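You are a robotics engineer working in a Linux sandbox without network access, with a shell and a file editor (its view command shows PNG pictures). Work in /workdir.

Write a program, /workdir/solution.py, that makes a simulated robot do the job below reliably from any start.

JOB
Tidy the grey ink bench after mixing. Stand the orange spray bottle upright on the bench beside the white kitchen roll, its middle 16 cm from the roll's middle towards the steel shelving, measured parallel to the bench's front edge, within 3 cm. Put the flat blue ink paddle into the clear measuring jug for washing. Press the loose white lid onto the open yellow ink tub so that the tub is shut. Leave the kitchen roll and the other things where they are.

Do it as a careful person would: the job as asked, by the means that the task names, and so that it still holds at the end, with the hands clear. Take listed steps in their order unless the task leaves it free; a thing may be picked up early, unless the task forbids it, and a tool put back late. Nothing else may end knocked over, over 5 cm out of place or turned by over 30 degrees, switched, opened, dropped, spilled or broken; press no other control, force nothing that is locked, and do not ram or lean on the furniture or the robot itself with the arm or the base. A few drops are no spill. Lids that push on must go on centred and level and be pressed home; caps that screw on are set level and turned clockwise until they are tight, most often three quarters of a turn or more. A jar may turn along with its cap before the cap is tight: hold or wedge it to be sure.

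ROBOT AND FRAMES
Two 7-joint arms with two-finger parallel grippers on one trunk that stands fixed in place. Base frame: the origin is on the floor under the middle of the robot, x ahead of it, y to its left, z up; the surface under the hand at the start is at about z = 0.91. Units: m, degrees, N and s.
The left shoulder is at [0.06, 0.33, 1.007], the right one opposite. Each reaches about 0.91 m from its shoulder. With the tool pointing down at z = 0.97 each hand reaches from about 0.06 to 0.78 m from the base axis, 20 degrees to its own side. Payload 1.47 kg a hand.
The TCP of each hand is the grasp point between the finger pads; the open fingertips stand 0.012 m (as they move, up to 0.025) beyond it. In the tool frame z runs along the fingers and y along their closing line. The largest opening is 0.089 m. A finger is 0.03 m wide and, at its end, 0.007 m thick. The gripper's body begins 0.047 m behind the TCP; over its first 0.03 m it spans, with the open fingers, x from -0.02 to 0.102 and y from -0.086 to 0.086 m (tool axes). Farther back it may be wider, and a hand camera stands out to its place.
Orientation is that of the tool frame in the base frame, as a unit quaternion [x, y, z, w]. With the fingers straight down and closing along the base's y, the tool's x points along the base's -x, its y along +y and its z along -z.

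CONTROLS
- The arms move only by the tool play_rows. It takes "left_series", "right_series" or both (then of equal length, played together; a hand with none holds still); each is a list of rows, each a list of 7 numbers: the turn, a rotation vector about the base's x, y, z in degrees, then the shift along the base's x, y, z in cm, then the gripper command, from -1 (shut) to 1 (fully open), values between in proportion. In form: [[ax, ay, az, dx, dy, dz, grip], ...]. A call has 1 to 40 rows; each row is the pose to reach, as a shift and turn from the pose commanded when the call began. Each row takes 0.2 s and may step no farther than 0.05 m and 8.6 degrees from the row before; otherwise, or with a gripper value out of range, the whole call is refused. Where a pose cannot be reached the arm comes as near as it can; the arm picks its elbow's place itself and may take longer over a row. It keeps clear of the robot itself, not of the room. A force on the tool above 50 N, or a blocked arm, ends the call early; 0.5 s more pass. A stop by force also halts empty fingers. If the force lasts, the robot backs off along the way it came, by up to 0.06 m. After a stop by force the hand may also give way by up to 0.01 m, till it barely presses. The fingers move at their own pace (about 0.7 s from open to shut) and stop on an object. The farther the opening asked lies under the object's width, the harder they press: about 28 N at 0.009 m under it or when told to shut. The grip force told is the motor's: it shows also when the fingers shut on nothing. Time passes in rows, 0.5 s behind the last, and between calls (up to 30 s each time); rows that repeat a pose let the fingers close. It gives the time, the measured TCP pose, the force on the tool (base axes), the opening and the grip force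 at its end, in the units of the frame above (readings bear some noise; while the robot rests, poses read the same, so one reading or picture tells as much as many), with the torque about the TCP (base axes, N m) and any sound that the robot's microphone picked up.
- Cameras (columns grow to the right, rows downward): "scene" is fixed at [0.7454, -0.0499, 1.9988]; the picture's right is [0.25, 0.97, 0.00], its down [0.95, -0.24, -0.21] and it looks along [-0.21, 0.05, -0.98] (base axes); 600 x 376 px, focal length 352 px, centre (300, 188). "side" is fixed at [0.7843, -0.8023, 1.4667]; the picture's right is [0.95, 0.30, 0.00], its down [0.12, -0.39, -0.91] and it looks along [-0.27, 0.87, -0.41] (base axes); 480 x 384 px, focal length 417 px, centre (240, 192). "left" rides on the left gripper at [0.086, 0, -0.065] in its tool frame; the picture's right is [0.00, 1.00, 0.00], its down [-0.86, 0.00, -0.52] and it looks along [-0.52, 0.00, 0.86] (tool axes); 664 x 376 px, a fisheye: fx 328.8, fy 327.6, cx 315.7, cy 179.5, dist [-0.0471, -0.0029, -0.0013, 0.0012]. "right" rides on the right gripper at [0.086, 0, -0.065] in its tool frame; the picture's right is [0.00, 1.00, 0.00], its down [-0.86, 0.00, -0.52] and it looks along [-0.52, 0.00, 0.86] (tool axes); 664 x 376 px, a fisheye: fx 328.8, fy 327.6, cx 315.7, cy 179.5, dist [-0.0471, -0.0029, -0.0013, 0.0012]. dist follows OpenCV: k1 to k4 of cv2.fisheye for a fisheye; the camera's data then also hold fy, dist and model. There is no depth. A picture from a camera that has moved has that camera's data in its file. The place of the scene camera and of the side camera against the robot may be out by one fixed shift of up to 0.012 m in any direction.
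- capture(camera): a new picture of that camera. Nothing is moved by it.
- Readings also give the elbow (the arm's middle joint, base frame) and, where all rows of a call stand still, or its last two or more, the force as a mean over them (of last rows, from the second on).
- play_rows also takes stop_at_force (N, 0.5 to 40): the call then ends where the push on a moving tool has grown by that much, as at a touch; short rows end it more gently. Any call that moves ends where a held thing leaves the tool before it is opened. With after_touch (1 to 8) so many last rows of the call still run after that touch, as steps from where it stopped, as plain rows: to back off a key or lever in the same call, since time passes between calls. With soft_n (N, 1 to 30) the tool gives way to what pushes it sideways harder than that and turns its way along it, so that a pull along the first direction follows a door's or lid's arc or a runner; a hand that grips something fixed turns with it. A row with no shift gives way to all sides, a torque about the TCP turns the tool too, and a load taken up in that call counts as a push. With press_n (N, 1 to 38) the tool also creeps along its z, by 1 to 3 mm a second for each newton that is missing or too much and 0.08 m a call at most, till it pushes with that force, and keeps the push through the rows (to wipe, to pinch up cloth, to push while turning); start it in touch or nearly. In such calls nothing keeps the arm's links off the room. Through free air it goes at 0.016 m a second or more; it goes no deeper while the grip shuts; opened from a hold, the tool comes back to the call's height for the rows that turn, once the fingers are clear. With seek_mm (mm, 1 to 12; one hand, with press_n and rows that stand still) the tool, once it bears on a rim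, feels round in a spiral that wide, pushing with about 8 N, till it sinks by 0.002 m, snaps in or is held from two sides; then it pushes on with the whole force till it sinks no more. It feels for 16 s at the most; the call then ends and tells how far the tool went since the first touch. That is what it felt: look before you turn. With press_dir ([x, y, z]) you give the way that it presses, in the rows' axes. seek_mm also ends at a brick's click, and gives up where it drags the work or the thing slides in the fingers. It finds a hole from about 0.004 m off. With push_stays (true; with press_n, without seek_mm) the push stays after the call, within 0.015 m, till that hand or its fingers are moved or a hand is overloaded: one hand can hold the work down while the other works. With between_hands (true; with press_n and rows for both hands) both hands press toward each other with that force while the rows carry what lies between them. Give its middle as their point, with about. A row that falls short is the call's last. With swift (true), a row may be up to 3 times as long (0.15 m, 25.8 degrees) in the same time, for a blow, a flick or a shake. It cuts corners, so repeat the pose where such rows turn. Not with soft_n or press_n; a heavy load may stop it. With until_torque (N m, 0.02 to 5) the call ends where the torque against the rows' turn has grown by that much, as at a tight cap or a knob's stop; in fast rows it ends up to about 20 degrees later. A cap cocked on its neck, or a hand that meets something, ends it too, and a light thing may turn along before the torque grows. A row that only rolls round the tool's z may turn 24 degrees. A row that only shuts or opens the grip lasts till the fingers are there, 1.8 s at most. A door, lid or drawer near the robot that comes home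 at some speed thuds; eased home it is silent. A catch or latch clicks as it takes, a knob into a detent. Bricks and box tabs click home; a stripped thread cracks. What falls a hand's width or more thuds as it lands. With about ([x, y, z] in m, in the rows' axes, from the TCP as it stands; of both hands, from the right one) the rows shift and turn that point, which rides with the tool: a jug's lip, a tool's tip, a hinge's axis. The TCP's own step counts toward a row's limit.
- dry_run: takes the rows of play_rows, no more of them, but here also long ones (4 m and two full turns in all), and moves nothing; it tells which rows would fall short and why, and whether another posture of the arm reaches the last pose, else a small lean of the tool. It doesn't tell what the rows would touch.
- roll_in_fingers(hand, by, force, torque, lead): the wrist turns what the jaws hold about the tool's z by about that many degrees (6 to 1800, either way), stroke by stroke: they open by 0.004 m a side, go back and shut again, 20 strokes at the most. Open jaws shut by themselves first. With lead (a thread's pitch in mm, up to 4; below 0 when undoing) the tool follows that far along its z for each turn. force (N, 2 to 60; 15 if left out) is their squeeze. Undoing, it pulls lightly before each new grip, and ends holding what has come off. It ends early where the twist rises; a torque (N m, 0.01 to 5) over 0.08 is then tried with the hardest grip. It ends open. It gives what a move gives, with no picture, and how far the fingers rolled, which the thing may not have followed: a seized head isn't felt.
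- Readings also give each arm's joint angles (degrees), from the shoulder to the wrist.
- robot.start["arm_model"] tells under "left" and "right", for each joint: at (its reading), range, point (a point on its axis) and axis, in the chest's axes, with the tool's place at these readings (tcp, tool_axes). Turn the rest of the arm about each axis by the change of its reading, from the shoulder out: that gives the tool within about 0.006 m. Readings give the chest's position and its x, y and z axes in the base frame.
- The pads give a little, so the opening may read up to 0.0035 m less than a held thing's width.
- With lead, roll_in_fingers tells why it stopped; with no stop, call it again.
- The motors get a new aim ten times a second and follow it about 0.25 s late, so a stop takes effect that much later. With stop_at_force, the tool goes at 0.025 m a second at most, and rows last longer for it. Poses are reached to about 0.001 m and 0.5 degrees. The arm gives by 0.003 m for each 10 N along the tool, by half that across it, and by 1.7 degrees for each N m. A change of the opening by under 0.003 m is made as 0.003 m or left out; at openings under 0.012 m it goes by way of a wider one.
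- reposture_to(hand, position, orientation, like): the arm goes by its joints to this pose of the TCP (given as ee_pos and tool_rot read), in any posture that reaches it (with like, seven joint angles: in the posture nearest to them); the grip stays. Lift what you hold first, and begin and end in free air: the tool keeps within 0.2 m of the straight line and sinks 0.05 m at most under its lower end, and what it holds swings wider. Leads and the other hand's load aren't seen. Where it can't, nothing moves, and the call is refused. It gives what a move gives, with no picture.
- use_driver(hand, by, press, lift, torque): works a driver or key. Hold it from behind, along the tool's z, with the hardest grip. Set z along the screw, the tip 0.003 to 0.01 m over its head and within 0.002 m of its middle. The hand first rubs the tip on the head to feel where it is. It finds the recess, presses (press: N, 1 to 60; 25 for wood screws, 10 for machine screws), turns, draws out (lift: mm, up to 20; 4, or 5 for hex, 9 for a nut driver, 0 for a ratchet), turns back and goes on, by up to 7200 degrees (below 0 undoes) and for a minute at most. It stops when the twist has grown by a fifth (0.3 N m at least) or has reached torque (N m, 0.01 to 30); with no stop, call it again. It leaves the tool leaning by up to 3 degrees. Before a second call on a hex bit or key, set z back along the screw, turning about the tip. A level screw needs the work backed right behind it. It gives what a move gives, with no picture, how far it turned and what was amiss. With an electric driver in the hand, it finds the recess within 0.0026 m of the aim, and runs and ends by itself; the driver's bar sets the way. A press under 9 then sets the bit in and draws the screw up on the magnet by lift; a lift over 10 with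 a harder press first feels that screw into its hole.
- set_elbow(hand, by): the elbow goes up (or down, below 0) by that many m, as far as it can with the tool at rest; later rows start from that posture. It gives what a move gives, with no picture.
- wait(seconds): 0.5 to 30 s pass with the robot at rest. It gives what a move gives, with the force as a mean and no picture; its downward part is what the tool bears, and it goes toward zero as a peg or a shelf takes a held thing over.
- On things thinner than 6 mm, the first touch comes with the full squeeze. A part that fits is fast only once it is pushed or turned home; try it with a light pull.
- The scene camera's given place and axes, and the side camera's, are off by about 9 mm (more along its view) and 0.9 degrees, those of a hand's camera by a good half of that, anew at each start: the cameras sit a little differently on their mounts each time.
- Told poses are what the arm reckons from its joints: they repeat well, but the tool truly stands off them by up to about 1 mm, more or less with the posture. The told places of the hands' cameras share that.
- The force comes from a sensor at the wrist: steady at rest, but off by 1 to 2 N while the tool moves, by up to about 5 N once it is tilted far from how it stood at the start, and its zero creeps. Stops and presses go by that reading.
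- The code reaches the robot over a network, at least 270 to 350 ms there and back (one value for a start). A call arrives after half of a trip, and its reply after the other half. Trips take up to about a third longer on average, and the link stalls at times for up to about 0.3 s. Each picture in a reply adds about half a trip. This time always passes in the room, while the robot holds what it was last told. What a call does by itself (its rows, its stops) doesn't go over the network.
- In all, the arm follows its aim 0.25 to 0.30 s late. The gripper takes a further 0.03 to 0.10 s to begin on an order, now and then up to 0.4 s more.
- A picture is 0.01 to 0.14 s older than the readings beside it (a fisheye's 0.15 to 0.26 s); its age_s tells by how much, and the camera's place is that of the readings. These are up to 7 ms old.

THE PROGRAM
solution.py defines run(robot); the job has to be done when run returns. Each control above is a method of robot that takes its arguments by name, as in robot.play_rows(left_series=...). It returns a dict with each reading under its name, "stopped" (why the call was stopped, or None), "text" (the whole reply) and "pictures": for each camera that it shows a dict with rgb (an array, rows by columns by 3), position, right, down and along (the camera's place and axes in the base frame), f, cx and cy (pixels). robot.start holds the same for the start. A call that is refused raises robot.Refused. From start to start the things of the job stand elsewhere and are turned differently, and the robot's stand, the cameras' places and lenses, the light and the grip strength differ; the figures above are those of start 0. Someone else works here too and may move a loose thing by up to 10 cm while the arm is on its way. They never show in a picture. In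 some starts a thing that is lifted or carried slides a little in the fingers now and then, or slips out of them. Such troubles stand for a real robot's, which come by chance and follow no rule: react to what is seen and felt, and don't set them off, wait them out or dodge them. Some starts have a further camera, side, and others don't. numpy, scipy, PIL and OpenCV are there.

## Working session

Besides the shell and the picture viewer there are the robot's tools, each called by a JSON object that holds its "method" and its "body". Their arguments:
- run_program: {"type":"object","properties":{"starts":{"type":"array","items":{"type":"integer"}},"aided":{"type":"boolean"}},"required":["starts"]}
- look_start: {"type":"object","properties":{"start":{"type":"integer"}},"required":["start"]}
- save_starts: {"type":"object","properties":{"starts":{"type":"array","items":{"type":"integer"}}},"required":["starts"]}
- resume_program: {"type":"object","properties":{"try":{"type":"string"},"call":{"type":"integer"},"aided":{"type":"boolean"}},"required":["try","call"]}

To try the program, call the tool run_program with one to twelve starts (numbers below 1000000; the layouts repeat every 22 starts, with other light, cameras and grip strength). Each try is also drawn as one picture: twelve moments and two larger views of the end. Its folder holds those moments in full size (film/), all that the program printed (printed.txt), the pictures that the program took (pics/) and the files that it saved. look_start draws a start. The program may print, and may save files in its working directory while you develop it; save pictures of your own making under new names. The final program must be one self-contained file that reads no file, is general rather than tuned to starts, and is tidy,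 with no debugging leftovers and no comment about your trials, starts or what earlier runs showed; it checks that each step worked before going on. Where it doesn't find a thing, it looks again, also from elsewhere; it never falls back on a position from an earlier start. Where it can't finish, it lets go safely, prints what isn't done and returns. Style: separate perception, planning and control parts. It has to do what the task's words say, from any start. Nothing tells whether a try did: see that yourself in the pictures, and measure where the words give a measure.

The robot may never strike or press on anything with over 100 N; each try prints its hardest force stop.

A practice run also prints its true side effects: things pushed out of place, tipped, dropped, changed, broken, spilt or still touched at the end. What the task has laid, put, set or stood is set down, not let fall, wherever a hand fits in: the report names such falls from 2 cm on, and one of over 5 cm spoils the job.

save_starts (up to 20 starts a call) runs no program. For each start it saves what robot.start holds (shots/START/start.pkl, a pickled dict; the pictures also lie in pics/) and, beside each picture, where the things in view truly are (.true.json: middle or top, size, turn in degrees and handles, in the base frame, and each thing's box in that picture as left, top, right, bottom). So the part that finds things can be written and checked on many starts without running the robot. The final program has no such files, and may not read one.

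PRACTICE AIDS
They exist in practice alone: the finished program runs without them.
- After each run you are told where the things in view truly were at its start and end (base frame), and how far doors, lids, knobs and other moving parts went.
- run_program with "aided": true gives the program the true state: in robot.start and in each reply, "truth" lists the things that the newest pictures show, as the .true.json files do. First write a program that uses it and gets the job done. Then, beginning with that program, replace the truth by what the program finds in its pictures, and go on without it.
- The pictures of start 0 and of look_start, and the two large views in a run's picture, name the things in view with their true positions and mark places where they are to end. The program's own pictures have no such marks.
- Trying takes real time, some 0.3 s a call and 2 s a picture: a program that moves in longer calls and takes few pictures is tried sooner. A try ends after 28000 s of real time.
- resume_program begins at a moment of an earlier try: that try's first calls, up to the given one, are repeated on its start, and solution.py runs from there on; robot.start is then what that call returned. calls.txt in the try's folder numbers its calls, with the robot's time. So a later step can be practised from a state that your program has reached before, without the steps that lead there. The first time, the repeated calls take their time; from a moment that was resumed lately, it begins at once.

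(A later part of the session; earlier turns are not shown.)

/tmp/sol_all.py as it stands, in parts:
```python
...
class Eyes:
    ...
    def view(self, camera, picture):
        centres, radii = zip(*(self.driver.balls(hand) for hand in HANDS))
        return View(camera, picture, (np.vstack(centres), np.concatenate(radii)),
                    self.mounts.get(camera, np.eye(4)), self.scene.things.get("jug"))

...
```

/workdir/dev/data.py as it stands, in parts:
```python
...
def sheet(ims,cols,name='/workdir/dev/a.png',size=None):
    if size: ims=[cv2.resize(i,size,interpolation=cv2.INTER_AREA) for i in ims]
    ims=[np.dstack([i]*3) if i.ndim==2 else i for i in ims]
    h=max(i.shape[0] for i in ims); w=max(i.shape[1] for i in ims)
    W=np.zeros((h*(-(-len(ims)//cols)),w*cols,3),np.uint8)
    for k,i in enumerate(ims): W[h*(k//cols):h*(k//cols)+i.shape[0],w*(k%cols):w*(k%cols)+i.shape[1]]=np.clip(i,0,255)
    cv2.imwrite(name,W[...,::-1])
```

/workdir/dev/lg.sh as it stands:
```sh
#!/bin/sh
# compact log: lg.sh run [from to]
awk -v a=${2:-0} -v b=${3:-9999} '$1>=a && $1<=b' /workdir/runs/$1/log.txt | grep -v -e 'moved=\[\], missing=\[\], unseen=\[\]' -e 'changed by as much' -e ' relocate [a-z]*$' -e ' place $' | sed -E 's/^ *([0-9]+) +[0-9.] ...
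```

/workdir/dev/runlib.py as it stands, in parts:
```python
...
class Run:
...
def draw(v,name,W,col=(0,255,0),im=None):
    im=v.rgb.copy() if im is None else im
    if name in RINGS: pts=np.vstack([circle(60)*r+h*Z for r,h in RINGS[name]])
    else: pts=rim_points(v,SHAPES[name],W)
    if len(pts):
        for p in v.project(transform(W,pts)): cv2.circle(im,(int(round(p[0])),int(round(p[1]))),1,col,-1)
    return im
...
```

```bash
cd /workdir && sh dev/lg.sh 033_start76 | grep -v -e ' carry ' | head -120; cat runs/033_start76/printed.txt | tail -30
```

```text
0 tour 
20 find bottle err[0.5,0.5,0.2] paddle err[-0.4,-0.0,-0.5] brush err[-1.4,-0.8,-0.5] tub err[-0.6,0.0,-0.5] roll err[-0.8,-1.3,0.0] lid err[-1.1,0.2,-0.2] jug err[-1.1,0.
20 pick bottle
20  plan right c52.4 (.085 .000 -.005) tilt35.0 cam+1 
25  m bottle True 0.96 (.706 -.029 .942) yaw-9 el-5 err[-0.1,0.6,0.2] 
27  m bottle True 0.99 (.706 -.028 .942) yaw-9 el-5 err[-0.6,0.6,0.2] 
29  m bottle True 0.99 (.706 -.029 .942) yaw-9 el-5 err[-0.6,0.5,0.2] 
30  grip right .0792 
34  seen bottle (.084 -.001 -.005) tilt34.8 cam+1 was (.085 -.001 -.003) tilt34.9 cam+1 cert 0.99 err[0.2,1.5,-1.7] w.0792 tt 95 
34  place SETBACK there is nowhere to put the bottle as it is held
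37  seen bottle (.084 -.001 -.005) tilt34.7 cam+1 was (.084 -.001 -.005) tilt34.8 cam+1 cert 0.99 err[0.2,1.4,-2.1] w.0792 tt 95 
42  seen bottle (.085 -.001 -.005) tilt36.4 cam+1 was (.084 -.001 -.005) tilt34.7 cam+1 cert 0.98 err[-0.5,0.8,-0.6] w.0792 tt 95 
42  lower (.437 .247 .942) yaw-29 el-5
45   touch True dz -1.3 F[-0.6 -0.6 -2.8] [65,51,-11,52,-23,77,93] 
48   seen bottle (.084 -.001 -.004) tilt35.8 cam+1 was (.085 -.001 -.005) tilt36.4 cam+1 cert 0.96 err[-0.4,0.5,-1.1] w.0792 tt 93 
57  m bottle True 0.97 (.440 .245 .942) yaw-29 el-5 err[1.0,-0.1,0.2] 
62 pick bottle
62  plan left c24.8 (.085 .000 .003) tilt20.0 cam+1 
67  m bottle True 0.96 (.439 .245 .942) yaw-29 el-5 err[0.6,0.4,0.2] 
69  m bottle True 1.0 (.439 .246 .942) yaw-30 el-5 err[-0.2,0.7,0.2] 
71  m bottle True 1.0 (.438 .245 .942) yaw-29 el-5 err[-0.6,0.5,0.2] 
72  grip left .0792 
76  seen bottle (.085 -.002 .004) tilt20.6 cam+1 was (.085 -.001 .003) tilt19.9 cam+1 cert 0.95 err[-0.3,0.7,0.2] w.0792 tt 95 
81  review Review(moved=[],missing=[lid],unseen=[]) {pad: 0.96,bru: 0.91,tub: 0.79,rol: 0.76,lid: 0.48,jug: 0.37} 
81  seen bottle (.084 -.002 .001) tilt26.0 cam+1 was (.085 -.002 .004) tilt20.6 cam+1 cert 0.97 err[0.2,0.5,-0.5] w.0789 tt 98 
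81  lower (.462 .512 .942) yaw-86 el-5
84   touch True dz 0.7 F[ 0.1  0.5 -5.1] [1,-2,-24,125,21,66,-119] 
87   seen bottle (.084 -.002 .001) tilt26.0 cam+1 was (.084 -.002 .001) tilt26.0 cam+1 cert 1.0 err[-0.3,0.0,-0.4] w.0789 tt 93 
96  m bottle True 0.96 (.466 .509 .942) yaw-86 el-5 err[0.5,-1.8,-0.8] 
101 pick bottle
101  plan left c11.6 (.085 .000 .003) tilt-15.0 cam+1 
106  review Review(moved=[],missing=[lid],unseen=[]) {bot: 0.87,pad: 0.93,bru: 0.92,tub: 0.8,rol: 0.77,lid: 0.49,jug: 0.37} 
106  m bottle True 0.87 (.465 .513 .942) yaw-86 el-5 err[0.1,1.4,-0.8] 
108  m bottle True 0.84 (.464 .513 .942) yaw-85 el-5 err[-0.3,1.9,-0.8] 
110  m bottle True 0.7 (.464 .513 .942) yaw-85 el-5 err[-0.3,2.0,-0.8] 
111  grip left .0792 
115  seen bottle (.084 .002 -.028) tilt-14.7 cam+1 was (.085 .000 .002) tilt-14.8 cam+1 cert 0.86 err[0.6,1.2,-0.3] w.0740 tt 95 
116     ! play_rows {'stopped': 'stopped in row 32 (left hand): the held thing left the tool
116     joints off by 72 left [-3,-16,21,138,-82,18,82] [-3,-5,24,129,-149,22,154]
116  place SETBACK a move was cut short: stopped in row 32 (left hand): the held thing left the tool
122 find bottle err[1.1,1.9,-0.8] 
128  m bottle True 0.97 (.612 .155 .942) yaw9 el-5 err[0.5,1.0,-0.8] 
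133 review Review(moved=[roll],missing=[],unseen=[]) {pad: 0.95,bru: 0.92,tub: 0.82,rol: 0.81,lid: 0.6,jug: 0.36,bot: 0.85} 
139  m roll True 0.88 (.637 .303 .910) yaw0 el0 err[-1.8,-0.7,0.0] 
140 pick bottle
140  plan left c11.7 (.139 .004 -.014) tilt30.0 cam+1 
146  review Review(moved=[],missing=[lid],unseen=[roll]) {pad: 0.94,bru: 0.97,tub: 0.79,rol: None,lid: 0.38,jug: 0.37,bot: 0.86} 
146  m bottle True 0.86 (.611 .155 .942) yaw9 el-5 err[-0.0,1.2,-0.8] 
148  m bottle True 0.84 (.610 .155 .942) yaw9 el-5 err[-1.4,1.2,-0.8] 
150  m bottle True 0.62 (.612 .160 .942) yaw7 el-5 err[0.6,2.8,-0.8] 
151  grip left .0364 
153  pick SETBACK the fingers did not close on the bottle as they should
160  m bottle True 0.91 (.612 .156 .942) yaw9 el-5 err[0.2,0.9,-0.8] 
165 pick bottle
165  plan left c11.8 (.139 .004 -.014) tilt30.0 cam+1 
170  review Review(moved=[],missing=[lid],unseen=[roll]) {pad: 0.93,bru: 0.97,tub: 0.79,rol: None,lid: 0.39,jug: 0.37,bot: 0.85} 
170  m bottle True 0.87 (.611 .155 .942) yaw9 el-5 err[0.1,0.3,-0.8] 
172  m bottle True 0.84 (.610 .156 .942) yaw9 el-5 err[-1.5,0.0,-0.8] 
174  m bottle True 0.62 (.611 .157 .942) yaw8 el-5 err[-0.2,0.7,-0.8] 
175  grip left .0360 
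177  pick SETBACK the fingers did not close on the bottle as they should
184  m bottle True 0.96 (.612 .155 .942) yaw9 el-5 err[1.1,1.6,-0.8] 
189 pick bottle
189  plan left c11.7 (.139 .004 -.014) tilt30.0 cam+1 
194  review Review(moved=[],missing=[lid],unseen=[roll]) {pad: 0.92,bru: 0.96,tub: 0.8,rol: None,lid: 0.38,jug: 0.37,bot: 0.88} 
194  m bottle True 0.87 (.611 .155 .942) yaw9 el-5 err[0.1,1.1,-0.8] 
196  m bottle True 0.86 (.610 .155 .942) yaw9 el-5 err[-1.4,0.7,-0.8] 
198  m bottle None 0.49 (.610 .155 .942) yaw9 el-5 err[-1.4,0.7,-0.8] 
199  grip left .0355 
201  pick SETBACK the fingers did not close on the bottle as they should
208  m bottle True 0.97 (.612 .156 .942) yaw9 el-5 err[0.4,0.9,-0.8] 
213 pick bottle
213  plan left c11.7 (.139 .004 -.014) tilt30.0 cam+1 
218  review Review(moved=[],missing=[lid],unseen=[roll]) {pad: 0.93,bru: 0.96,tub: 0.8,rol: None,lid: 0.38,jug: 0.37,bot: 0.86} 
218  m bottle True 0.86 (.611 .155 .942) yaw9 el-5 err[0.2,0.6,-0.8] 
220  m bottle True 0.88 (.610 .156 .942) yaw8 el-5 err[-1.2,0.5,-0.8] 
222  m bottle True 0.63 (.612 .161 .942) yaw7 el-5 err[0.8,2.2,-0.8] 
223  grip left .0360 
225  pick SETBACK the fingers did not close on the bottle as they should
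232  m bottle True 0.98 (.612 .155 .942) yaw9 el-5 err[1.2,0.1,-0.8] 
237 pick bottle
237  plan left c9.7 (.139 .000 -.015) tilt30.0 cam+1 
242  review Review(moved=[],missing=[lid],unseen=[roll]) {pad: 0.93,bru: 0.9,tub: 0.79,rol: None,lid: 0.44,jug: 0.37,bot: 0.92} 
242  m bottle True 0.92 (.611 .155 .942) yaw8 el-5 err[-0.1,-0.0,-0.8] 
244  m bottle True 0.91 (.610 .155 .942) yaw8 el-5 err[-1.0,0.1,-0.8] 
246  m bottle True 0.6 (.610 .155 .942) yaw8 el-5 err[-1.2,-0.1,-0.8] 
247  grip left .0364 
249  pick SETBACK the fingers did not close on the bottle as they should
256  m bottle True 0.96 (.612 .155 .942) yaw8 el-5 err[1.0,0.6,-0.8] 
261 pick bottle
261  plan left c11.9 (.139 .004 -.014) tilt30.0 cam+1 
266  review Review(moved=[],missing=[lid],unseen=[roll]) {pad: 0.93,bru: 0.98,tub: 0.8,rol: None,lid: 0.39,jug: 0.37,bot: 0.88} 
266  m bottle True 0.88 (.611 .155 .942) yaw8 el-5 err[0.4,0.7,-0.8] 
268  m bottle True 0.82 (.609 .157 .942) yaw8 el-5 err[-1.6,0.9,-0.8] 
270  m bottle True 0.74 (.611 .158 .942) yaw7 el-5 err[-0.0,1.5,-0.8] 
271  grip left .0364 
273  pick SETBACK the fingers did not close on the bottle as they should
280  m bottle True 0.93 (.612 .156 .942) yaw8 el-5 err[0.2,1.0,-0.8] 
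285 pick paddle
285  plan right c18.6 (-.078 .000 .024) tilt-10.0 cam-1 
291  review Review(moved=[],missing=[lid],unseen=[]) {pad: 0.97,bru: 0.93,tub: 0.82,rol: 0.82,lid: 0.46,jug: 0.39,bot: 0.86} 
291  m paddle True 0.97 (.373 .244 .915) yaw-78 el0 err[0.5,-0.7,-0.5] 
293  m paddle True 1.0 (.373 .243 .915) yaw-78 el0 err[0.4,-1.7,-0.5] 
295  m paddle True 0.97 (.374 .243 .915) yaw-78 el0 err[0.7,-2.2,-0.5] 
296  grip right .0219 
300  seen paddle (-.078 -.001 .023) tilt-8.6 cam-1 was (-.078 -.001 .023) tilt-9.8 cam-1 cert 0.91 err[0.3,-1.6,-2.0] w.0219 tt 0 
306  seen paddle (-.078 -.001 .021) tilt-8.6 cam-1 was (-.078 -.001 .023) tilt-8.6 cam-1 cert 0.9 err[-0.4,-1.0,-2.1] w.0219 tt 62 
306  lower (.841 -.203 1.028) yaw165 el-63
309   touch False dz -3.1 F[-1.  -0.8 -0.2] [32,39,-33,73,-60,15,85] 
314  review Review(moved=[paddle],missing=[],unseen=[]) {pad: 0.98} 
318  m paddle True 0.99 (.837 -.203 1.020) yaw162 el-57 err[-0.5,-0.9,-1.0] 
323 clamp (.509 .090 .910) yaw120 el0 (.469 -.110 .910) yaw105 el0 
323 slide 
324  grip right .0000 
331  touch True dz -0.8 F[-0.3 -0.4  0.4] [42,18,-4,97,1,64,-82] 
332  press None [.5094 .0899 .9436] F[-0.4 -2.   5.7] 
340  m lid True 0.8 (.511 .086 .910) yaw0 el0 err[0.0,-0.5,-0.2] 
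345 clamp (.511 .086 .910) yaw120 el0 (.469 -.110 .910) yaw105 el0 
345 bring 
353  m lid True 0.8 (.510 .086 .910) yaw0 el0 err[-1.3,-1.0,-0.2] 
Setback: there is nowhere to put the bottle as it is held.
Setback: the bottle has slipped out of the fingers.
Setback: the roll is not where it was.
Setback: the fingers did not close on the bottle as they should.
Setback: the fingers did not close on the bottle as they should.
Setback: the fingers did not close on the bottle as they should.
Setback: the fingers did not close on the bottle as they should.
Setback: the fingers did not close on the bottle as they should.
Setback: the fingers did not close on the bottle as they should.
Setback: the fingers did not close on the bottle as they should.
Setback: the fingers did not close on the bottle as they should.
Setback: the fingers did not close on the bottle as they should.
Setback: the fingers did not close on the bottle as they should.
Setback: the fingers did not close on the bottle as they should.
The bench is tidy.
```

```bash
cd /workdir/dev && cat slides.py && python slides.py 020 2>&1 | tail -70
```

```text
import glob,re,os,sys,numpy as np
for f in sorted(glob.glob('/workdir/runs/0*_start*/log.txt')):
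    if os.path.basename(os.path.dirname(f))<(sys.argv[1] if len(sys.argv)>1 else '0'): continue
    out=[]; ng=0; flag=False; cur=[]
    for l in open(f):
        n=l.split()[0] if l.split() else ''
        m=re.search(r'grip -> (\w+) (0.0[2-8]\d+)',l)
        if m:
            if flag: out.append(' '.join(cur))
            ng=int(n); flag=False; cur=['@%d'%ng]
        m=re.search(r'grasp_seen -> (\w+) \((.*?)\) tilt(\S+) \S+ was \((.*?)\) tilt(\S+) .* w(0\.\d+)',l)
        if m:
            a,b=(np.array(m[i].split(),float) for i in(2,4)); dt=float(m[3])-float(m[5])
            if len(cur)==1: cur.append(m[1])
            cur.append('+%d(x%.0f z%.0f t%.0f w%.1f)'%(int(n)-ng,a[0]*1e3,a[2]*1e3,float(m[3]),float(m[6])*1e3))
            if np.linalg.norm(a-b)>0.007 or abs(dt)>12: flag=True; cur[-1]+='*'
        if 'held thing left' in l and '!' in l: cur.append('OUT+%d row %s'%(int(n)-ng,re.search(r'row (\d+)',l)[1]))
        if 'lower (' in l: cur.append('lower-el'+l.split('el')[-1].strip())
        if 'did not come' in l: cur.append('NOREST')
    if flag: out.append(' '.join(cur))
    for o in out: print(os.path.basename(os.path.dirname(f)),o)
022_start16 @65 bottle +4(x85 z1 t9 w79.2)* +134(x85 z-1 t17 w79.2) +139(x83 z-7 t29 w78.8) lower-el-5 OUT+140 row 4
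022_start16 @235 paddle +4(x-99 z24 t41 w22.0) +10(x-107 z21 t36 w22.0)* lower-el-63 OUT+60 row 4
022_start16 @638 bottle +4(x84 z0 t8 w79.2)* +9(x84 z-0 t9 w79.2) lower-el-5 +15(x84 z-1 t9 w79.2)
022_start16 @673 bottle +4(x85 z-0 t2 w79.2)* +14(x84 z-3 t1 w79.2) lower-el90 +20(x84 z-4 t-0 w79.2)
027_start14 @101 paddle +4(x-88 z24 t26 w22.1) +10(x-98 z21 t29 w22.1)* lower-el-63 OUT+86 row 8
029_start20 @105 paddle +4(x-104 z21 t26 w21.9)* +9(x-107 z23 t26 w21.9) lower-el-63
029_start21 @119 bottle +4(x84 z3 t-15 w79.2) +12(x84 z-4 t-17 w79.2)* lower-el90 +18(x84 z-4 t-16 w79.2)
029_start45 @65 bottle +4(x84 z5 t-14 w79.0) +9(x85 z-2 t-18 w79.0)* lower-el90 +15(x84 z-2 t-19 w79.0)
029_start45 @105 paddle +4(x-103 z21 t27 w22.0)* +10(x-107 z23 t27 w22.0) lower-el-63
029_start46 @110 paddle +4(x-102 z29 t15 w21.8) +10(x-107 z23 t21 w21.8)* lower-el-63 OUT+78 row 4
029_start47 @30 OUT+1 row 6 +4(x74 z-54 t22 w19.5)*
029_start47 @135 paddle +4(x-85 z22 t12 w22.1) +9(x-93 z23 t18 w22.1)* lower-el-63
031_start43 @107 paddle +4(x-105 z24 t15 w21.8) +9(x-112 z22 t26 w21.8)* +12(x-111 z22 t26 w21.8) +17(x-115 z22 t26 w21.8) lower-el-63
031_start51 @106 paddle +4(x-96 z33 t14 w22.1)* +10(x-107 z21 t17 w22.1)* lower-el-63
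031_start55 @30 bottle +4(x84 z1 t27 w79.0) +9(x83 z-1 t25 w79.0) lower-el-5 +15(x84 z6 t30 w79.0)*
032_start50 @68 paddle +4(x-100 z26 t11 w22.0) +9(x-105 z20 t14 w22.0)* lower-el-63
033_start63 @70 bottle +4(x85 z-3 t-33 w79.2) +9(x96 z-2 t-33 w78.9)* lower-el90 +15(x97 z-3 t-34 w78.9)
033_start70 @30 bottle +4(x83 z-11 t-8 w79.7)* +15(x79 z-20 t5 w78.4)* +18(x78 z-20 t5 w78.4) +28(x72 z-23 t22 w78.1)* +31(x72 z-23 t22 w78.1) OUT+32 row 26 +35(x75 z-64 t21 w43.1)* OUT+36 row 1
033_start70 @123 bottle +4(x84 z1 t-29 w79.0) +20(x75 z-14 t12 w79.0)* +31(x75 z-17 t24 w79.0)* lower-el-5 +37(x75 z-16 t26 w79.0)
033_start70 @225 paddle +4(x-82 z22 t1 w22.0) +10(x-94 z25 t16 w22.0)* +13(x-94 z25 t16 w22.0) +19(x-90 z23 t16 w22.0) lower-el0
033_start72 @69 bottle +4(x81 z-35 t7 w79.7)* OUT+5 row 3
033_start76 @111 bottle +4(x84 z-28 t-15 w74.0)* OUT+5 row 32
```

```bash
cd /workdir/dev && cat slips.py && python slips.py 2>&1 | tail -50; cat ed.py
```

```text
from far2 import *
from plan import pdesc
import re
for f in sorted(glob.glob('/workdir/runs/0*_start*/dev.pkl')):
    d=os.path.dirname(f); L=open(d+'/log.txt').read().split('\n')
    try: D=pickle.load(open(f,'rb'))
    except Exception: continue
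    what=None; ng=None
    for i,l in enumerate(L):
        m=re.match(r' *(\d+) +[\d.]+ +pick (\w+)$',l)
        if m: what=m[2]
        m=re.match(r' *(\d+) +([\d.]+) +grip -> (\w+) 0.0[27]',l)
        if m: tg=float(m[2]); ng=int(m[1])
        if 'bring' in l: what=None
        m=re.match(r' *(\d+) +([\d.]+) +! play_rows.*row (\d+) \((\w+) hand\): the held thing',l)
        if m and what and ng:
            n=int(m[1]); V=D['views']; b=[v for v in V if v['n']<ng][-1]; a=[v for v in V if v['n']>n+3][:4][-1]
            pre=[v for v in V if v['n']<n][-1]
            def t(v,k): return v['truth'][k] if k in v['truth'] else None
            o='%s %s call %d (+%d) row %s dt %.1f'%(os.path.basename(d),what,n,n-ng,m[3],float(m[2])-tg)
            for k in (what,'brush'):
                if t(b,k) and t(a,k): o+=' | %s from %s by %s yaw %d->%d tilt %d'%(k,t(b,k)[0][:2].round(2),np.round((t(a,k)[0]-t(b,k)[0])*100,0),t(b,k)[1],t(a,k)[1],t(a,k)[2])
            print(o.replace('. ',' ').replace('  ',' '))
012_start1 bottle call 39 (+2) row 6 dt 0.0 | bottle from [0.87 0.13] by [-0 -0 0.] yaw 91->93 tilt 95 | brush from [0.71 0.11] by [0 0 0.] yaw 89->89 tilt 0
012_start1 bottle call 75 (+2) row 8 dt 0.0 | bottle from [0.86 0.13] by [-1 -1 0.] yaw 93->95 tilt 95 | brush from [0.71 0.11] by [0 0 0.] yaw 89->89 tilt 0
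012_start1 bottle call 118 (+2) row 7 dt 0.0 | bottle from [0.86 0.12] by [ 1 -2 0.] yaw 95->103 tilt 95 | brush from [0.71 0.11] by [-1 0 0.] yaw 89->93 tilt 0
014_start0 paddle call 128 (+5) row 1 dt 2.3 | paddle from [0.36 0.08] by [ 0 -1 0.] yaw 90->91 tilt 0 | brush from [ 0.64 -0.01] by [0 0 0.] yaw 89->89 tilt 0
014_start0 paddle call 197 (+1) row 7 dt 0.0 | paddle from [0.45 0.35] by [-0 -0 0.] yaw 88->88 tilt 0 | brush from [ 0.64 -0.01] by [0 0 0.] yaw 89->89 tilt 0
014_start1 bottle call 70 (+5) row 5 dt 2.5 | bottle from [ 0.61 -0.02] by [2 1 0.] yaw 56->56 tilt 95 | brush from [0.71 0.11] by [0 0 0.] yaw 89->89 tilt 0
014_start1 bottle call 102 (+1) row 7 dt 0.0 | bottle from [ 0.63 -0 ] by [ 1 1 -0.] yaw 56->55 tilt 95 | brush from [0.71 0.11] by [0 0 0.] yaw 89->89 tilt 0
014_start1 bottle call 103 (+2) row 1 dt 3.1 | bottle from [ 0.63 -0 ] by [ 1 1 -0.] yaw 56->55 tilt 95 | brush from [0.71 0.11] by [0 0 0.] yaw 89->89 tilt 0
015_start5 bottle call 71 (+5) row 4 dt 2.4 | bottle from [0.68 0.32] by [0 1 0.] yaw -69->-51 tilt 95 | brush from [0.61 0.14] by [0 0 0.] yaw 89->89 tilt 0
015_start9 bottle call 38 (+1) row 6 dt 0.0 | bottle from [0.87 0.08] by [-0 0 0.] yaw 91->89 tilt 95 | brush from [0.71 0.05] by [0 0 0.] yaw 89->89 tilt 0
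015_start9 bottle call 74 (+5) row 6 dt 2.5 | bottle from [0.86 0.08] by [-2 1 0.] yaw 89->70 tilt 95 | brush from [0.71 0.05] by [-7 -2 0.] yaw 89->131 tilt 0
015_start9 paddle call 143 (+1) row 8 dt 0.0 | paddle from [0.52 0.36] by [-1 -0 0.] yaw -81->-71 tilt 0 | brush from [0.64 0.04] by [0 0 0.] yaw 131->131 tilt 0
015_start9 paddle call 168 (+1) row 6 dt 0.0 | paddle from [0.51 0.36] by [0 0 0.] yaw -71->-71 tilt 0 | brush from [0.64 0.04] by [0 0 0.] yaw 131->131 tilt 0
022_start16 bottle call 205 (+140) row 4 dt 291.6 | bottle from [0.68 0.34] by [-2 -1 0.] yaw 108->111 tilt 95 | brush from [0.71 0.09] by [0 0 0.] yaw 89->89 tilt 0
022_start9 paddle call 107 (+5) row 9 dt 2.2 | paddle from [0.52 0.36] by [-5 2 0.] yaw -81->-94 tilt 0 | brush from [0.71 0.05] by [0 0 0.] yaw 89->89 tilt 0
022_start9 paddle call 170 (+5) row 6 dt 2.1 | paddle from [0.52 0.38] by [-3 -3 0.] yaw 72->75 tilt 0 | brush from [0.71 0.05] by [0 0 0.] yaw 89->89 tilt 0
028_start18 bottle call 35 (+5) row 5 dt 2.1 | bottle from [0.87 0.11] by [ 0 -0 0.] yaw 91->101 tilt 95 | brush from [0.71 0.08] by [-0 -0 0.] yaw 89->92 tilt 0
029_start21 bottle call 66 (+1) row 6 dt 0.0 | bottle from [0.39 0.48] by [-2 1 -0.] yaw 28->21 tilt 95 | brush from [0.61 0.19] by [0 0 0.] yaw 89->89 tilt 0
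029_start21 bottle call 95 (+5) row 9 dt 2.1 | bottle from [0.38 0.49] by [ 2 11 0.] yaw 21->46 tilt 95 | brush from [0.61 0.19] by [0 0 0.] yaw 89->89 tilt 0
029_start44 paddle call 106 (+1) row 6 dt 0.0 | paddle from [0.36 0.08] by [-0 0 0.] yaw 90->89 tilt 0 | brush from [ 0.64 -0.01] by [0 0 0.] yaw 89->89 tilt 0
029_start44 paddle call 135 (+5) row 10 dt 2.0 | paddle from [0.36 0.08] by [2 6 0.] yaw 89->75 tilt 0 | brush from [ 0.64 -0.01] by [0 0 0.] yaw 89->89 tilt 0
029_start47 bottle call 31 (+1) row 6 dt 0.0 | bottle from [0.82 0.13] by [-1 0 0.] yaw 91->91 tilt 95 | brush from [0.66 0.1 ] by [0 0 0.] yaw 89->89 tilt 0
031_start50 bottle call 35 (+5) row 5 dt 2.1 | bottle from [0.77 0.12] by [-0 2 0.] yaw 91->99 tilt 95 | brush from [0.61 0.1 ] by [-13 -6  0.] yaw 89->-180 tilt 0
031_start50 bottle call 85 (+5) row 9 dt 2.2 | bottle from [0.76 0.14] by [-4 1 -0.] yaw 99->108 tilt 95 | brush from [0.48 0.04] by [0 0 0.] yaw -180->-180 tilt 0
031_start53 bottle call 35 (+5) row 20 dt 2.8 | bottle from [0.87 0.08] by [-11 15  0.] yaw 91->68 tilt 95 | brush from [0.71 0.05] by [0 0 0.] yaw 89->89 tilt 0
033_start70 bottle call 62 (+32) row 26 dt 71.0 | bottle from [0.73 0.04] by [-18 19 -7.] yaw 56->-123 tilt 95 | brush from [0.55 0.04] by [0 0 0.] yaw 92->92 tilt 0
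033_start70 bottle call 66 (+36) row 1 dt 86.3 | bottle from [0.73 0.04] by [-18 19 -7.] yaw 56->-123 tilt 95 | brush from [0.55 0.04] by [0 0 0.] yaw 92->92 tilt 0
033_start70 bottle call 95 (+1) row 6 dt 0.0 | bottle from [0.54 0.23] by [ 1 -2 0.] yaw -123->-118 tilt 95 | brush from [0.55 0.04] by [0 0 0.] yaw 92->92 tilt 0
033_start70 paddle call 273 (+1) row 6 dt 0.0 | paddle from [0.33 0.34] by [-0 1 0.] yaw 113->112 tilt 0 | brush from [0.55 0.04] by [0 0 0.] yaw 92->92 tilt 0
033_start72 bottle call 74 (+5) row 3 dt 1.9 | bottle from [0.43 0.4 ] by [0 0 0.] yaw 39->39 tilt 95 | brush from [0.61 0.1 ] by [0 0 0.] yaw 89->89 tilt 0
033_start74 bottle call 35 (+5) row 5 dt 2.2 | bottle from [0.77 0.14] by [ 0 -0 0.] yaw 91->93 tilt 95 | brush from [0.61 0.11] by [0 0 0.] yaw 89->89 tilt 0
033_start74 bottle call 104 (+1) row 6 dt 0.0 | bottle from [ 0.46 -0.19] by [2 2 0.] yaw -45->-42 tilt 95 | brush from [0.61 0.11] by [0 0 0.] yaw 89->89 tilt 0
033_start74 bottle call 105 (+2) row 2 dt 2.8 | bottle from [ 0.46 -0.19] by [2 2 0.] yaw -45->-42 tilt 95 | brush from [0.61 0.11] by [0 0 0.] yaw 89->89 tilt 0
033_start75 bottle call 31 (+1) row 6 dt 0.0 | bottle from [0.87 0.08] by [-1 2 0.] yaw 91->95 tilt 95 | brush from [0.71 0.05] by [0 0 0.] yaw 89->89 tilt 0
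033_start76 bottle call 116 (+5) row 32 dt 2.6 | bottle from [0.47 0.4 ] by [ 26 -23  0.] yaw 4->100 tilt 95 | brush from [ 0.66 -0.06] by [0 0 0.] yaw 89->89 tilt 0
import glob
def sub(old, new, count=1):
    hits=[p for p in sorted(glob.glob('/workdir/src/p*.py')) if old in open(p).read()]
    assert len(hits)==1, (hits, old)
    s=open(hits[0]).read()
    assert count!=1 or s.count(old)==1, ('many', old)
    open(hits[0],'w').write(s.replace(old,new))
def span(first, upto, new):
    hits=[p for p in sorted(glob.glob('/workdir/src/p*.py')) if first in open(p).read()]
    assert len(hits)==1, (hits, first)
    s=open(hits[0]).read(); assert s.count(first)==1
    i=s.index(first); j=len(s) if upto is None else s.index(upto,i+1)
    open(hits[0],'w').write(s[:i]+new+s[j:])
```

```bash
cd /workdir && for r in 031_start43 031_start51 029_start46 029_start20 032_start50 033_start70; do echo $r; sh dev/lg.sh $r | grep -e 'seen paddle' -e 'plan.*0.0[12]' -e 'shifted'; done; sed -i 's/v\[.reply.\]\[.left_ee_pos.\]==r.at(n)\[0\]\[.reply.\]\[.left_ee_pos.\]\] or r.at(n)/v["reply"]["left_ee_pos"]==r.load(n)["reply"]["left_ee_pos"]]/' dev/t14.py; cd dev; time python t14.py 033_start70 022_start16 2>&1 | tail -40
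```

```text
031_start43
111  seen paddle (-.105 .000 .024) tilt15.4 cam+1 was (-.104 .000 .024) tilt15.1 cam+1 cert 0.96 err[0.5,1.7,-0.4] w.0218 tt 0 
116  seen paddle (-.112 .000 .022) tilt26.5 cam+1 was (-.105 .000 .024) tilt15.4 cam+1 cert 0.98 err[-0.4,0.7,0.6] w.0218 tt 73 
116  place SETBACK the paddle has shifted in the fingers
119  seen paddle (-.111 .000 .022) tilt26.4 cam+1 was (-.112 .000 .022) tilt26.5 cam+1 cert 1.0 err[-0.1,0.6,0.8] w.0218 tt 73 
124  seen paddle (-.115 .000 .022) tilt26.2 cam+1 was (-.111 .000 .022) tilt26.4 cam+1 cert 0.98 err[-0.5,1.2,-0.8] w.0218 tt 61 
031_start51
110  seen paddle (-.096 -.000 .033) tilt14.1 cam+1 was (-.107 -.001 .025) tilt20.0 cam+1 cert 1.0 err[1.4,-6.8,2.2] w.0221 tt 0 
116  seen paddle (-.107 .000 .021) tilt17.1 cam+1 was (-.096 -.000 .033) tilt14.1 cam+1 cert 0.92 err[-0.3,-0.1,2.0] w.0221 tt 118 
029_start46
114  seen paddle (-.102 .000 .029) tilt15.4 cam+1 was (-.107 -.001 .025) tilt19.8 cam+1 cert 0.98 err[0.4,-4.3,4.1] w.0218 tt 0 
120  seen paddle (-.107 .001 .023) tilt21.2 cam+1 was (-.102 .000 .029) tilt15.4 cam+1 cert 0.92 err[0.1,0.1,0.2] w.0218 tt 68 
029_start20
109  seen paddle (-.104 .001 .021) tilt26.5 cam-1 was (-.110 -.001 .025) tilt24.8 cam-1 cert 0.94 err[0.6,-3.0,0.3] w.0219 tt 0 
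114  seen paddle (-.107 -.000 .023) tilt26.2 cam-1 was (-.104 .001 .021) tilt26.5 cam-1 cert 0.97 err[1.7,-1.7,1.1] w.0219 tt 115 
032_start50
72  seen paddle (-.100 .001 .026) tilt10.8 cam+1 was (-.104 -.001 .023) tilt10.4 cam+1 cert 0.96 err[1.0,-2.8,-3.5] w.0220 tt 0 
77  seen paddle (-.105 .001 .020) tilt14.1 cam+1 was (-.100 .001 .026) tilt10.8 cam+1 cert 0.99 err[0.2,0.8,0.6] w.0220 tt 65 
033_start70
45  place SETBACK the bottle has shifted in the fingers
58  place SETBACK the bottle has shifted in the fingers
229  seen paddle (-.082 -.001 .022) tilt1.3 cam-1 was (-.082 -.001 .022) tilt-0.0 cam-1 cert 0.86 err[-1.6,1.5,-1.8] w.0220 tt 0 
235  seen paddle (-.094 -.000 .025) tilt15.7 cam-1 was (-.082 -.001 .022) tilt1.3 cam-1 cert 0.98 err[0.9,1.4,-1.4] w.0220 tt 77 
235  place SETBACK the paddle has shifted in the fingers
238  seen paddle (-.094 -.000 .025) tilt15.7 cam-1 was (-.094 -.000 .025) tilt15.7 cam-1 cert 0.98 err[0.9,1.3,-1.4] w.0220 tt 77 
244  seen paddle (-.090 -.000 .023) tilt16.1 cam-1 was (-.094 -.000 .025) tilt15.7 cam-1 cert 0.87 err[0.1,-1.3,1.0] w.0220 tt 1 
305  seen paddle (-.104 -.000 .022) tilt26.7 cam-1 was (-.109 -.000 .026) tilt25.1 cam-1 cert 0.89 err[-0.5,-1.7,-0.2] w.0220 tt 0 
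311  seen paddle (-.104 .000 .022) tilt26.6 cam-1 was (-.104 -.000 .022) tilt26.7 cam-1 cert 0.94 err[-1.5,-1.1,0.7] w.0220 tt 115 
033_start70 34 true 70 prior 58 seen 71 [0.1s] [le, sc, si]| 71:0.87 71:0.87 71:0.85 71:0.86 71:0.86
033_start70 45 true 107 prior 95 seen 95 [0.1s] [ri]| 71:0.00 83:0.00 95:0.00 107:0.00 119:0.00
033_start70 48 true 107 prior 108 seen 108 [0.1s] [le, sc, si]| 108:0.99 108:0.99 108:0.99 108:0.99 108:0.99
033_start70 58 true 110 prior 95 seen 114 [0.0s] [ri]| 114:0.99 114:0.99 114:0.99 114:0.99 115:0.99
033_start70 61 true 110 prior 111 seen 111 [0.1s] [le, sc, si]| 111:0.88 111:0.88 111:0.88 111:0.88 111:0.88
033_start70 65 true 95 prior 95 seen 95 [0.5s] [le, sc, si]| 81:0.27 94:0.27 81:0.16 95:0.81 101:0.44
033_start70 127 true 110 prior 95 seen 102 [0.1s] [le, sc, si]| 102:0.87 102:0.85 102:0.81 108:0.96 108:0.98
033_start70 143 true 43 prior 0 seen 44 [0.5s] [le, sc, si]| 3:0.38 7:0.38 2:0.37 12:0.00 41:0.80
033_start70 154 true 108 prior 95 seen 95 [0.1s] [ri]| 71:0.00 83:0.00 95:0.00 107:0.00 119:0.00
033_start70 160 true 95 prior 95 seen 96 [0.1s] [le, sc, si]| 96:0.96 96:0.95 96:0.96 96:0.96 96:0.96
033_start70 188 true 95 prior 95 seen 74 [0.6s] [ri, sc, si]| 95:0.57 95:0.57 95:0.58 82:0.88 95:0.58
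033_start70 194 true 1 prior 0 seen 0 [0.1s] [sc, ri, le, si]| 0:0.73 0:0.73 0:0.73 0:0.73 15:0.56
033_start70 200 true 0 prior 0 seen 0 [0.1s] [ri, sc, si]| 0:0.70 0:0.70 0:0.70 0:0.70 15:0.83
022_start16 34 true 95 prior 95 seen 95 [0.1s] [le, sc, si]| 95:1.00 95:1.00 95:1.00 95:1.00 95:1.00
022_start16 39 true 103 prior 95 seen 103 [0.1s] [sc, ri, le, si]| 103:0.99 103:0.98 103:0.98 103:0.98 103:0.99
022_start16 45 true 95 prior 95 seen 95 [0.1s] [le, sc, si]| 110:0.71 95:0.98 95:0.98 95:0.98 95:0.98
022_start16 69 true 108 prior 95 seen 108 [0.1s] [le, sc, si]| 108:1.00 108:1.00 108:1.00 108:1.00 108:1.00
022_start16 199 true 103 prior 95 seen 104 [0.1s] [si, le, sc, si]| 104:0.96 104:0.96 104:0.96 104:0.96 91:0.47
022_start16 204 true 107 prior 95 seen 107 [0.1s] [sc, ri, le, si]| 106:0.97 107:0.97 107:0.97 107:0.97 106:0.97
022_start16 364 true 95 prior 95 seen 95 [0.1s] [le, sc, si]| 95:0.88 95:0.88 95:0.86 92:0.57 95:0.88
022_start16 389 true 0 prior 0 seen 1 [0.1s] [si, le, sc, si]| 1:0.95 1:0.95 1:0.94 6:0.42 1:0.92
022_start16 414 true 1 prior 0 seen 1 [0.1s] [si, le, sc, si]| 1:0.88 1:0.88 1:0.89 10:0.51 5:0.58
022_start16 439 true 2 prior 0 seen 0 [0.1s] [si, le, sc, si]| 0:0.84 0:0.84 0:0.86 2:0.62 21:0.37
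022_start16 464 true 2 prior 0 seen 1 [0.1s] [si, le, sc, si]| 1:0.91 1:0.92 1:0.92 2:0.76 24:0.00
022_start16 489 true 2 prior 0 seen 0 [0.1s] [si, le, sc, si]| 0:0.91 0:0.91 0:0.90 1:0.74 1:0.77
022_start16 514 true 2 prior 0 seen 0 [0.1s] [si, le, sc, si]| 0:0.91 0:0.93 0:0.91 8:0.48 24:0.00
022_start16 539 true 2 prior 0 seen 0 [0.1s] [si, le, sc, si]| 0:0.90 0:0.93 0:0.89 8:0.55 1:0.76
022_start16 564 true 2 prior 0 seen 0 [0.1s] [si, le, sc, si]| 0:0.92 0:0.91 0:0.90 8:0.51 24:0.00
022_start16 589 true 2 prior 0 seen 1 [0.1s] [si, le, sc, si]| 1:0.93 1:0.95 1:0.92 7:0.56 1:0.93
022_start16 599 true 2 prior 0 seen 0 [0.1s] [si, le, sc, si]| 0:0.91 0:0.91 0:0.93 0:0.88 24:0.00
022_start16 604 true 97 prior 95 seen 97 [0.1s] [sc, ri, le, si]| 97:0.89 97:0.89 97:0.89 91:0.53 97:0.91
022_start16 610 true 95 prior 95 seen 96 [0.1s] [le, sc, si]| 114:0.39 96:0.97 96:0.97 96:0.97 96:0.97
022_start16 642 true 113 prior 95 seen 113 [0.1s] [le, sc, si]| 113:1.00 113:1.00 113:1.00 113:1.00 113:1.00
022_start16 647 true 95 prior 95 seen 95 [0.1s] [sc, ri, le, si]| 113:0.60 96:0.98 95:0.97 96:0.98 96:0.98
022_start16 653 true 95 prior 95 seen 95 [0.1s] [le, sc, si]| 115:0.64 95:0.99 95:0.99 95:0.99 95:0.99
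022_start16 677 true 106 prior 95 seen 107 [0.1s] [le, sc, si]| 107:0.96 107:0.96 107:0.97 107:0.97 107:0.97
022_start16 687 true 1 prior 0 seen 1 [0.0s] [ri]| 1:0.84 1:0.84 1:0.82 1:0.82 23:0.84
022_start16 693 true 1 prior 0 seen 1 [0.1s] [le, sc, si]| 1:0.84 1:0.83 1:0.79 1:0.84 14:0.39
real	0m19.790s
user	0m19.631s
sys	0m0.393s
```

```bash
cd /workdir && sh dev/lg.sh 033_start70 180 202; cd dev && cat > t15.py <<'E'
from far2 import *
r=Run(sys.argv[1]); ims=[]
for n in map(int,sys.argv[2].split(',')):
    vs=[v for v in r.V if n-3<v['n']<=n]
    for v in vs:
        w=r.view(v); im=draw(w,'bottle',v['things']['bottle']); im=(im*(0.6+0.4*w.clear[...,None])).astype(np.uint8); ims.append(im)
sheet(ims,3)
E
python t15.py 033_start70 188,127
```

```text
181  m bottle True 0.83 (.583 .220 .942) yaw167 el-5 err[0.8,-1.2,0.2] 
183  m bottle True 0.56 (.583 .220 .942) yaw167 el-5 err[0.4,-0.7,0.2] 
184  grip right .0790 
188  seen bottle (.084 -.000 .000) tilt-15.6 cam+1 was (.085 .000 .000) tilt-15.2 cam+1 cert 0.58 err[-1.0,-1.1,-0.2] w.0790 tt 95 
194  seen bottle (.085 -.000 -.000) tilt-15.2 cam+1 was (.084 -.000 .000) tilt-15.6 cam+1 cert 0.73 err[0.5,0.6,-0.4] w.0790 tt 1 
194  lower (.562 .273 .910) yaw180 el90
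197   touch True dz -0.1 F[ 3.2  0.6 -4.7] [72,49,-17,67,-76,52,110] 
200   seen bottle (.085 -.000 -.001) tilt-15.5 cam+1 was (.085 -.000 -.000) tilt-15.2 cam+1 cert 0.7 err[0.3,1.3,-0.7] w.0790 tt 0 
```

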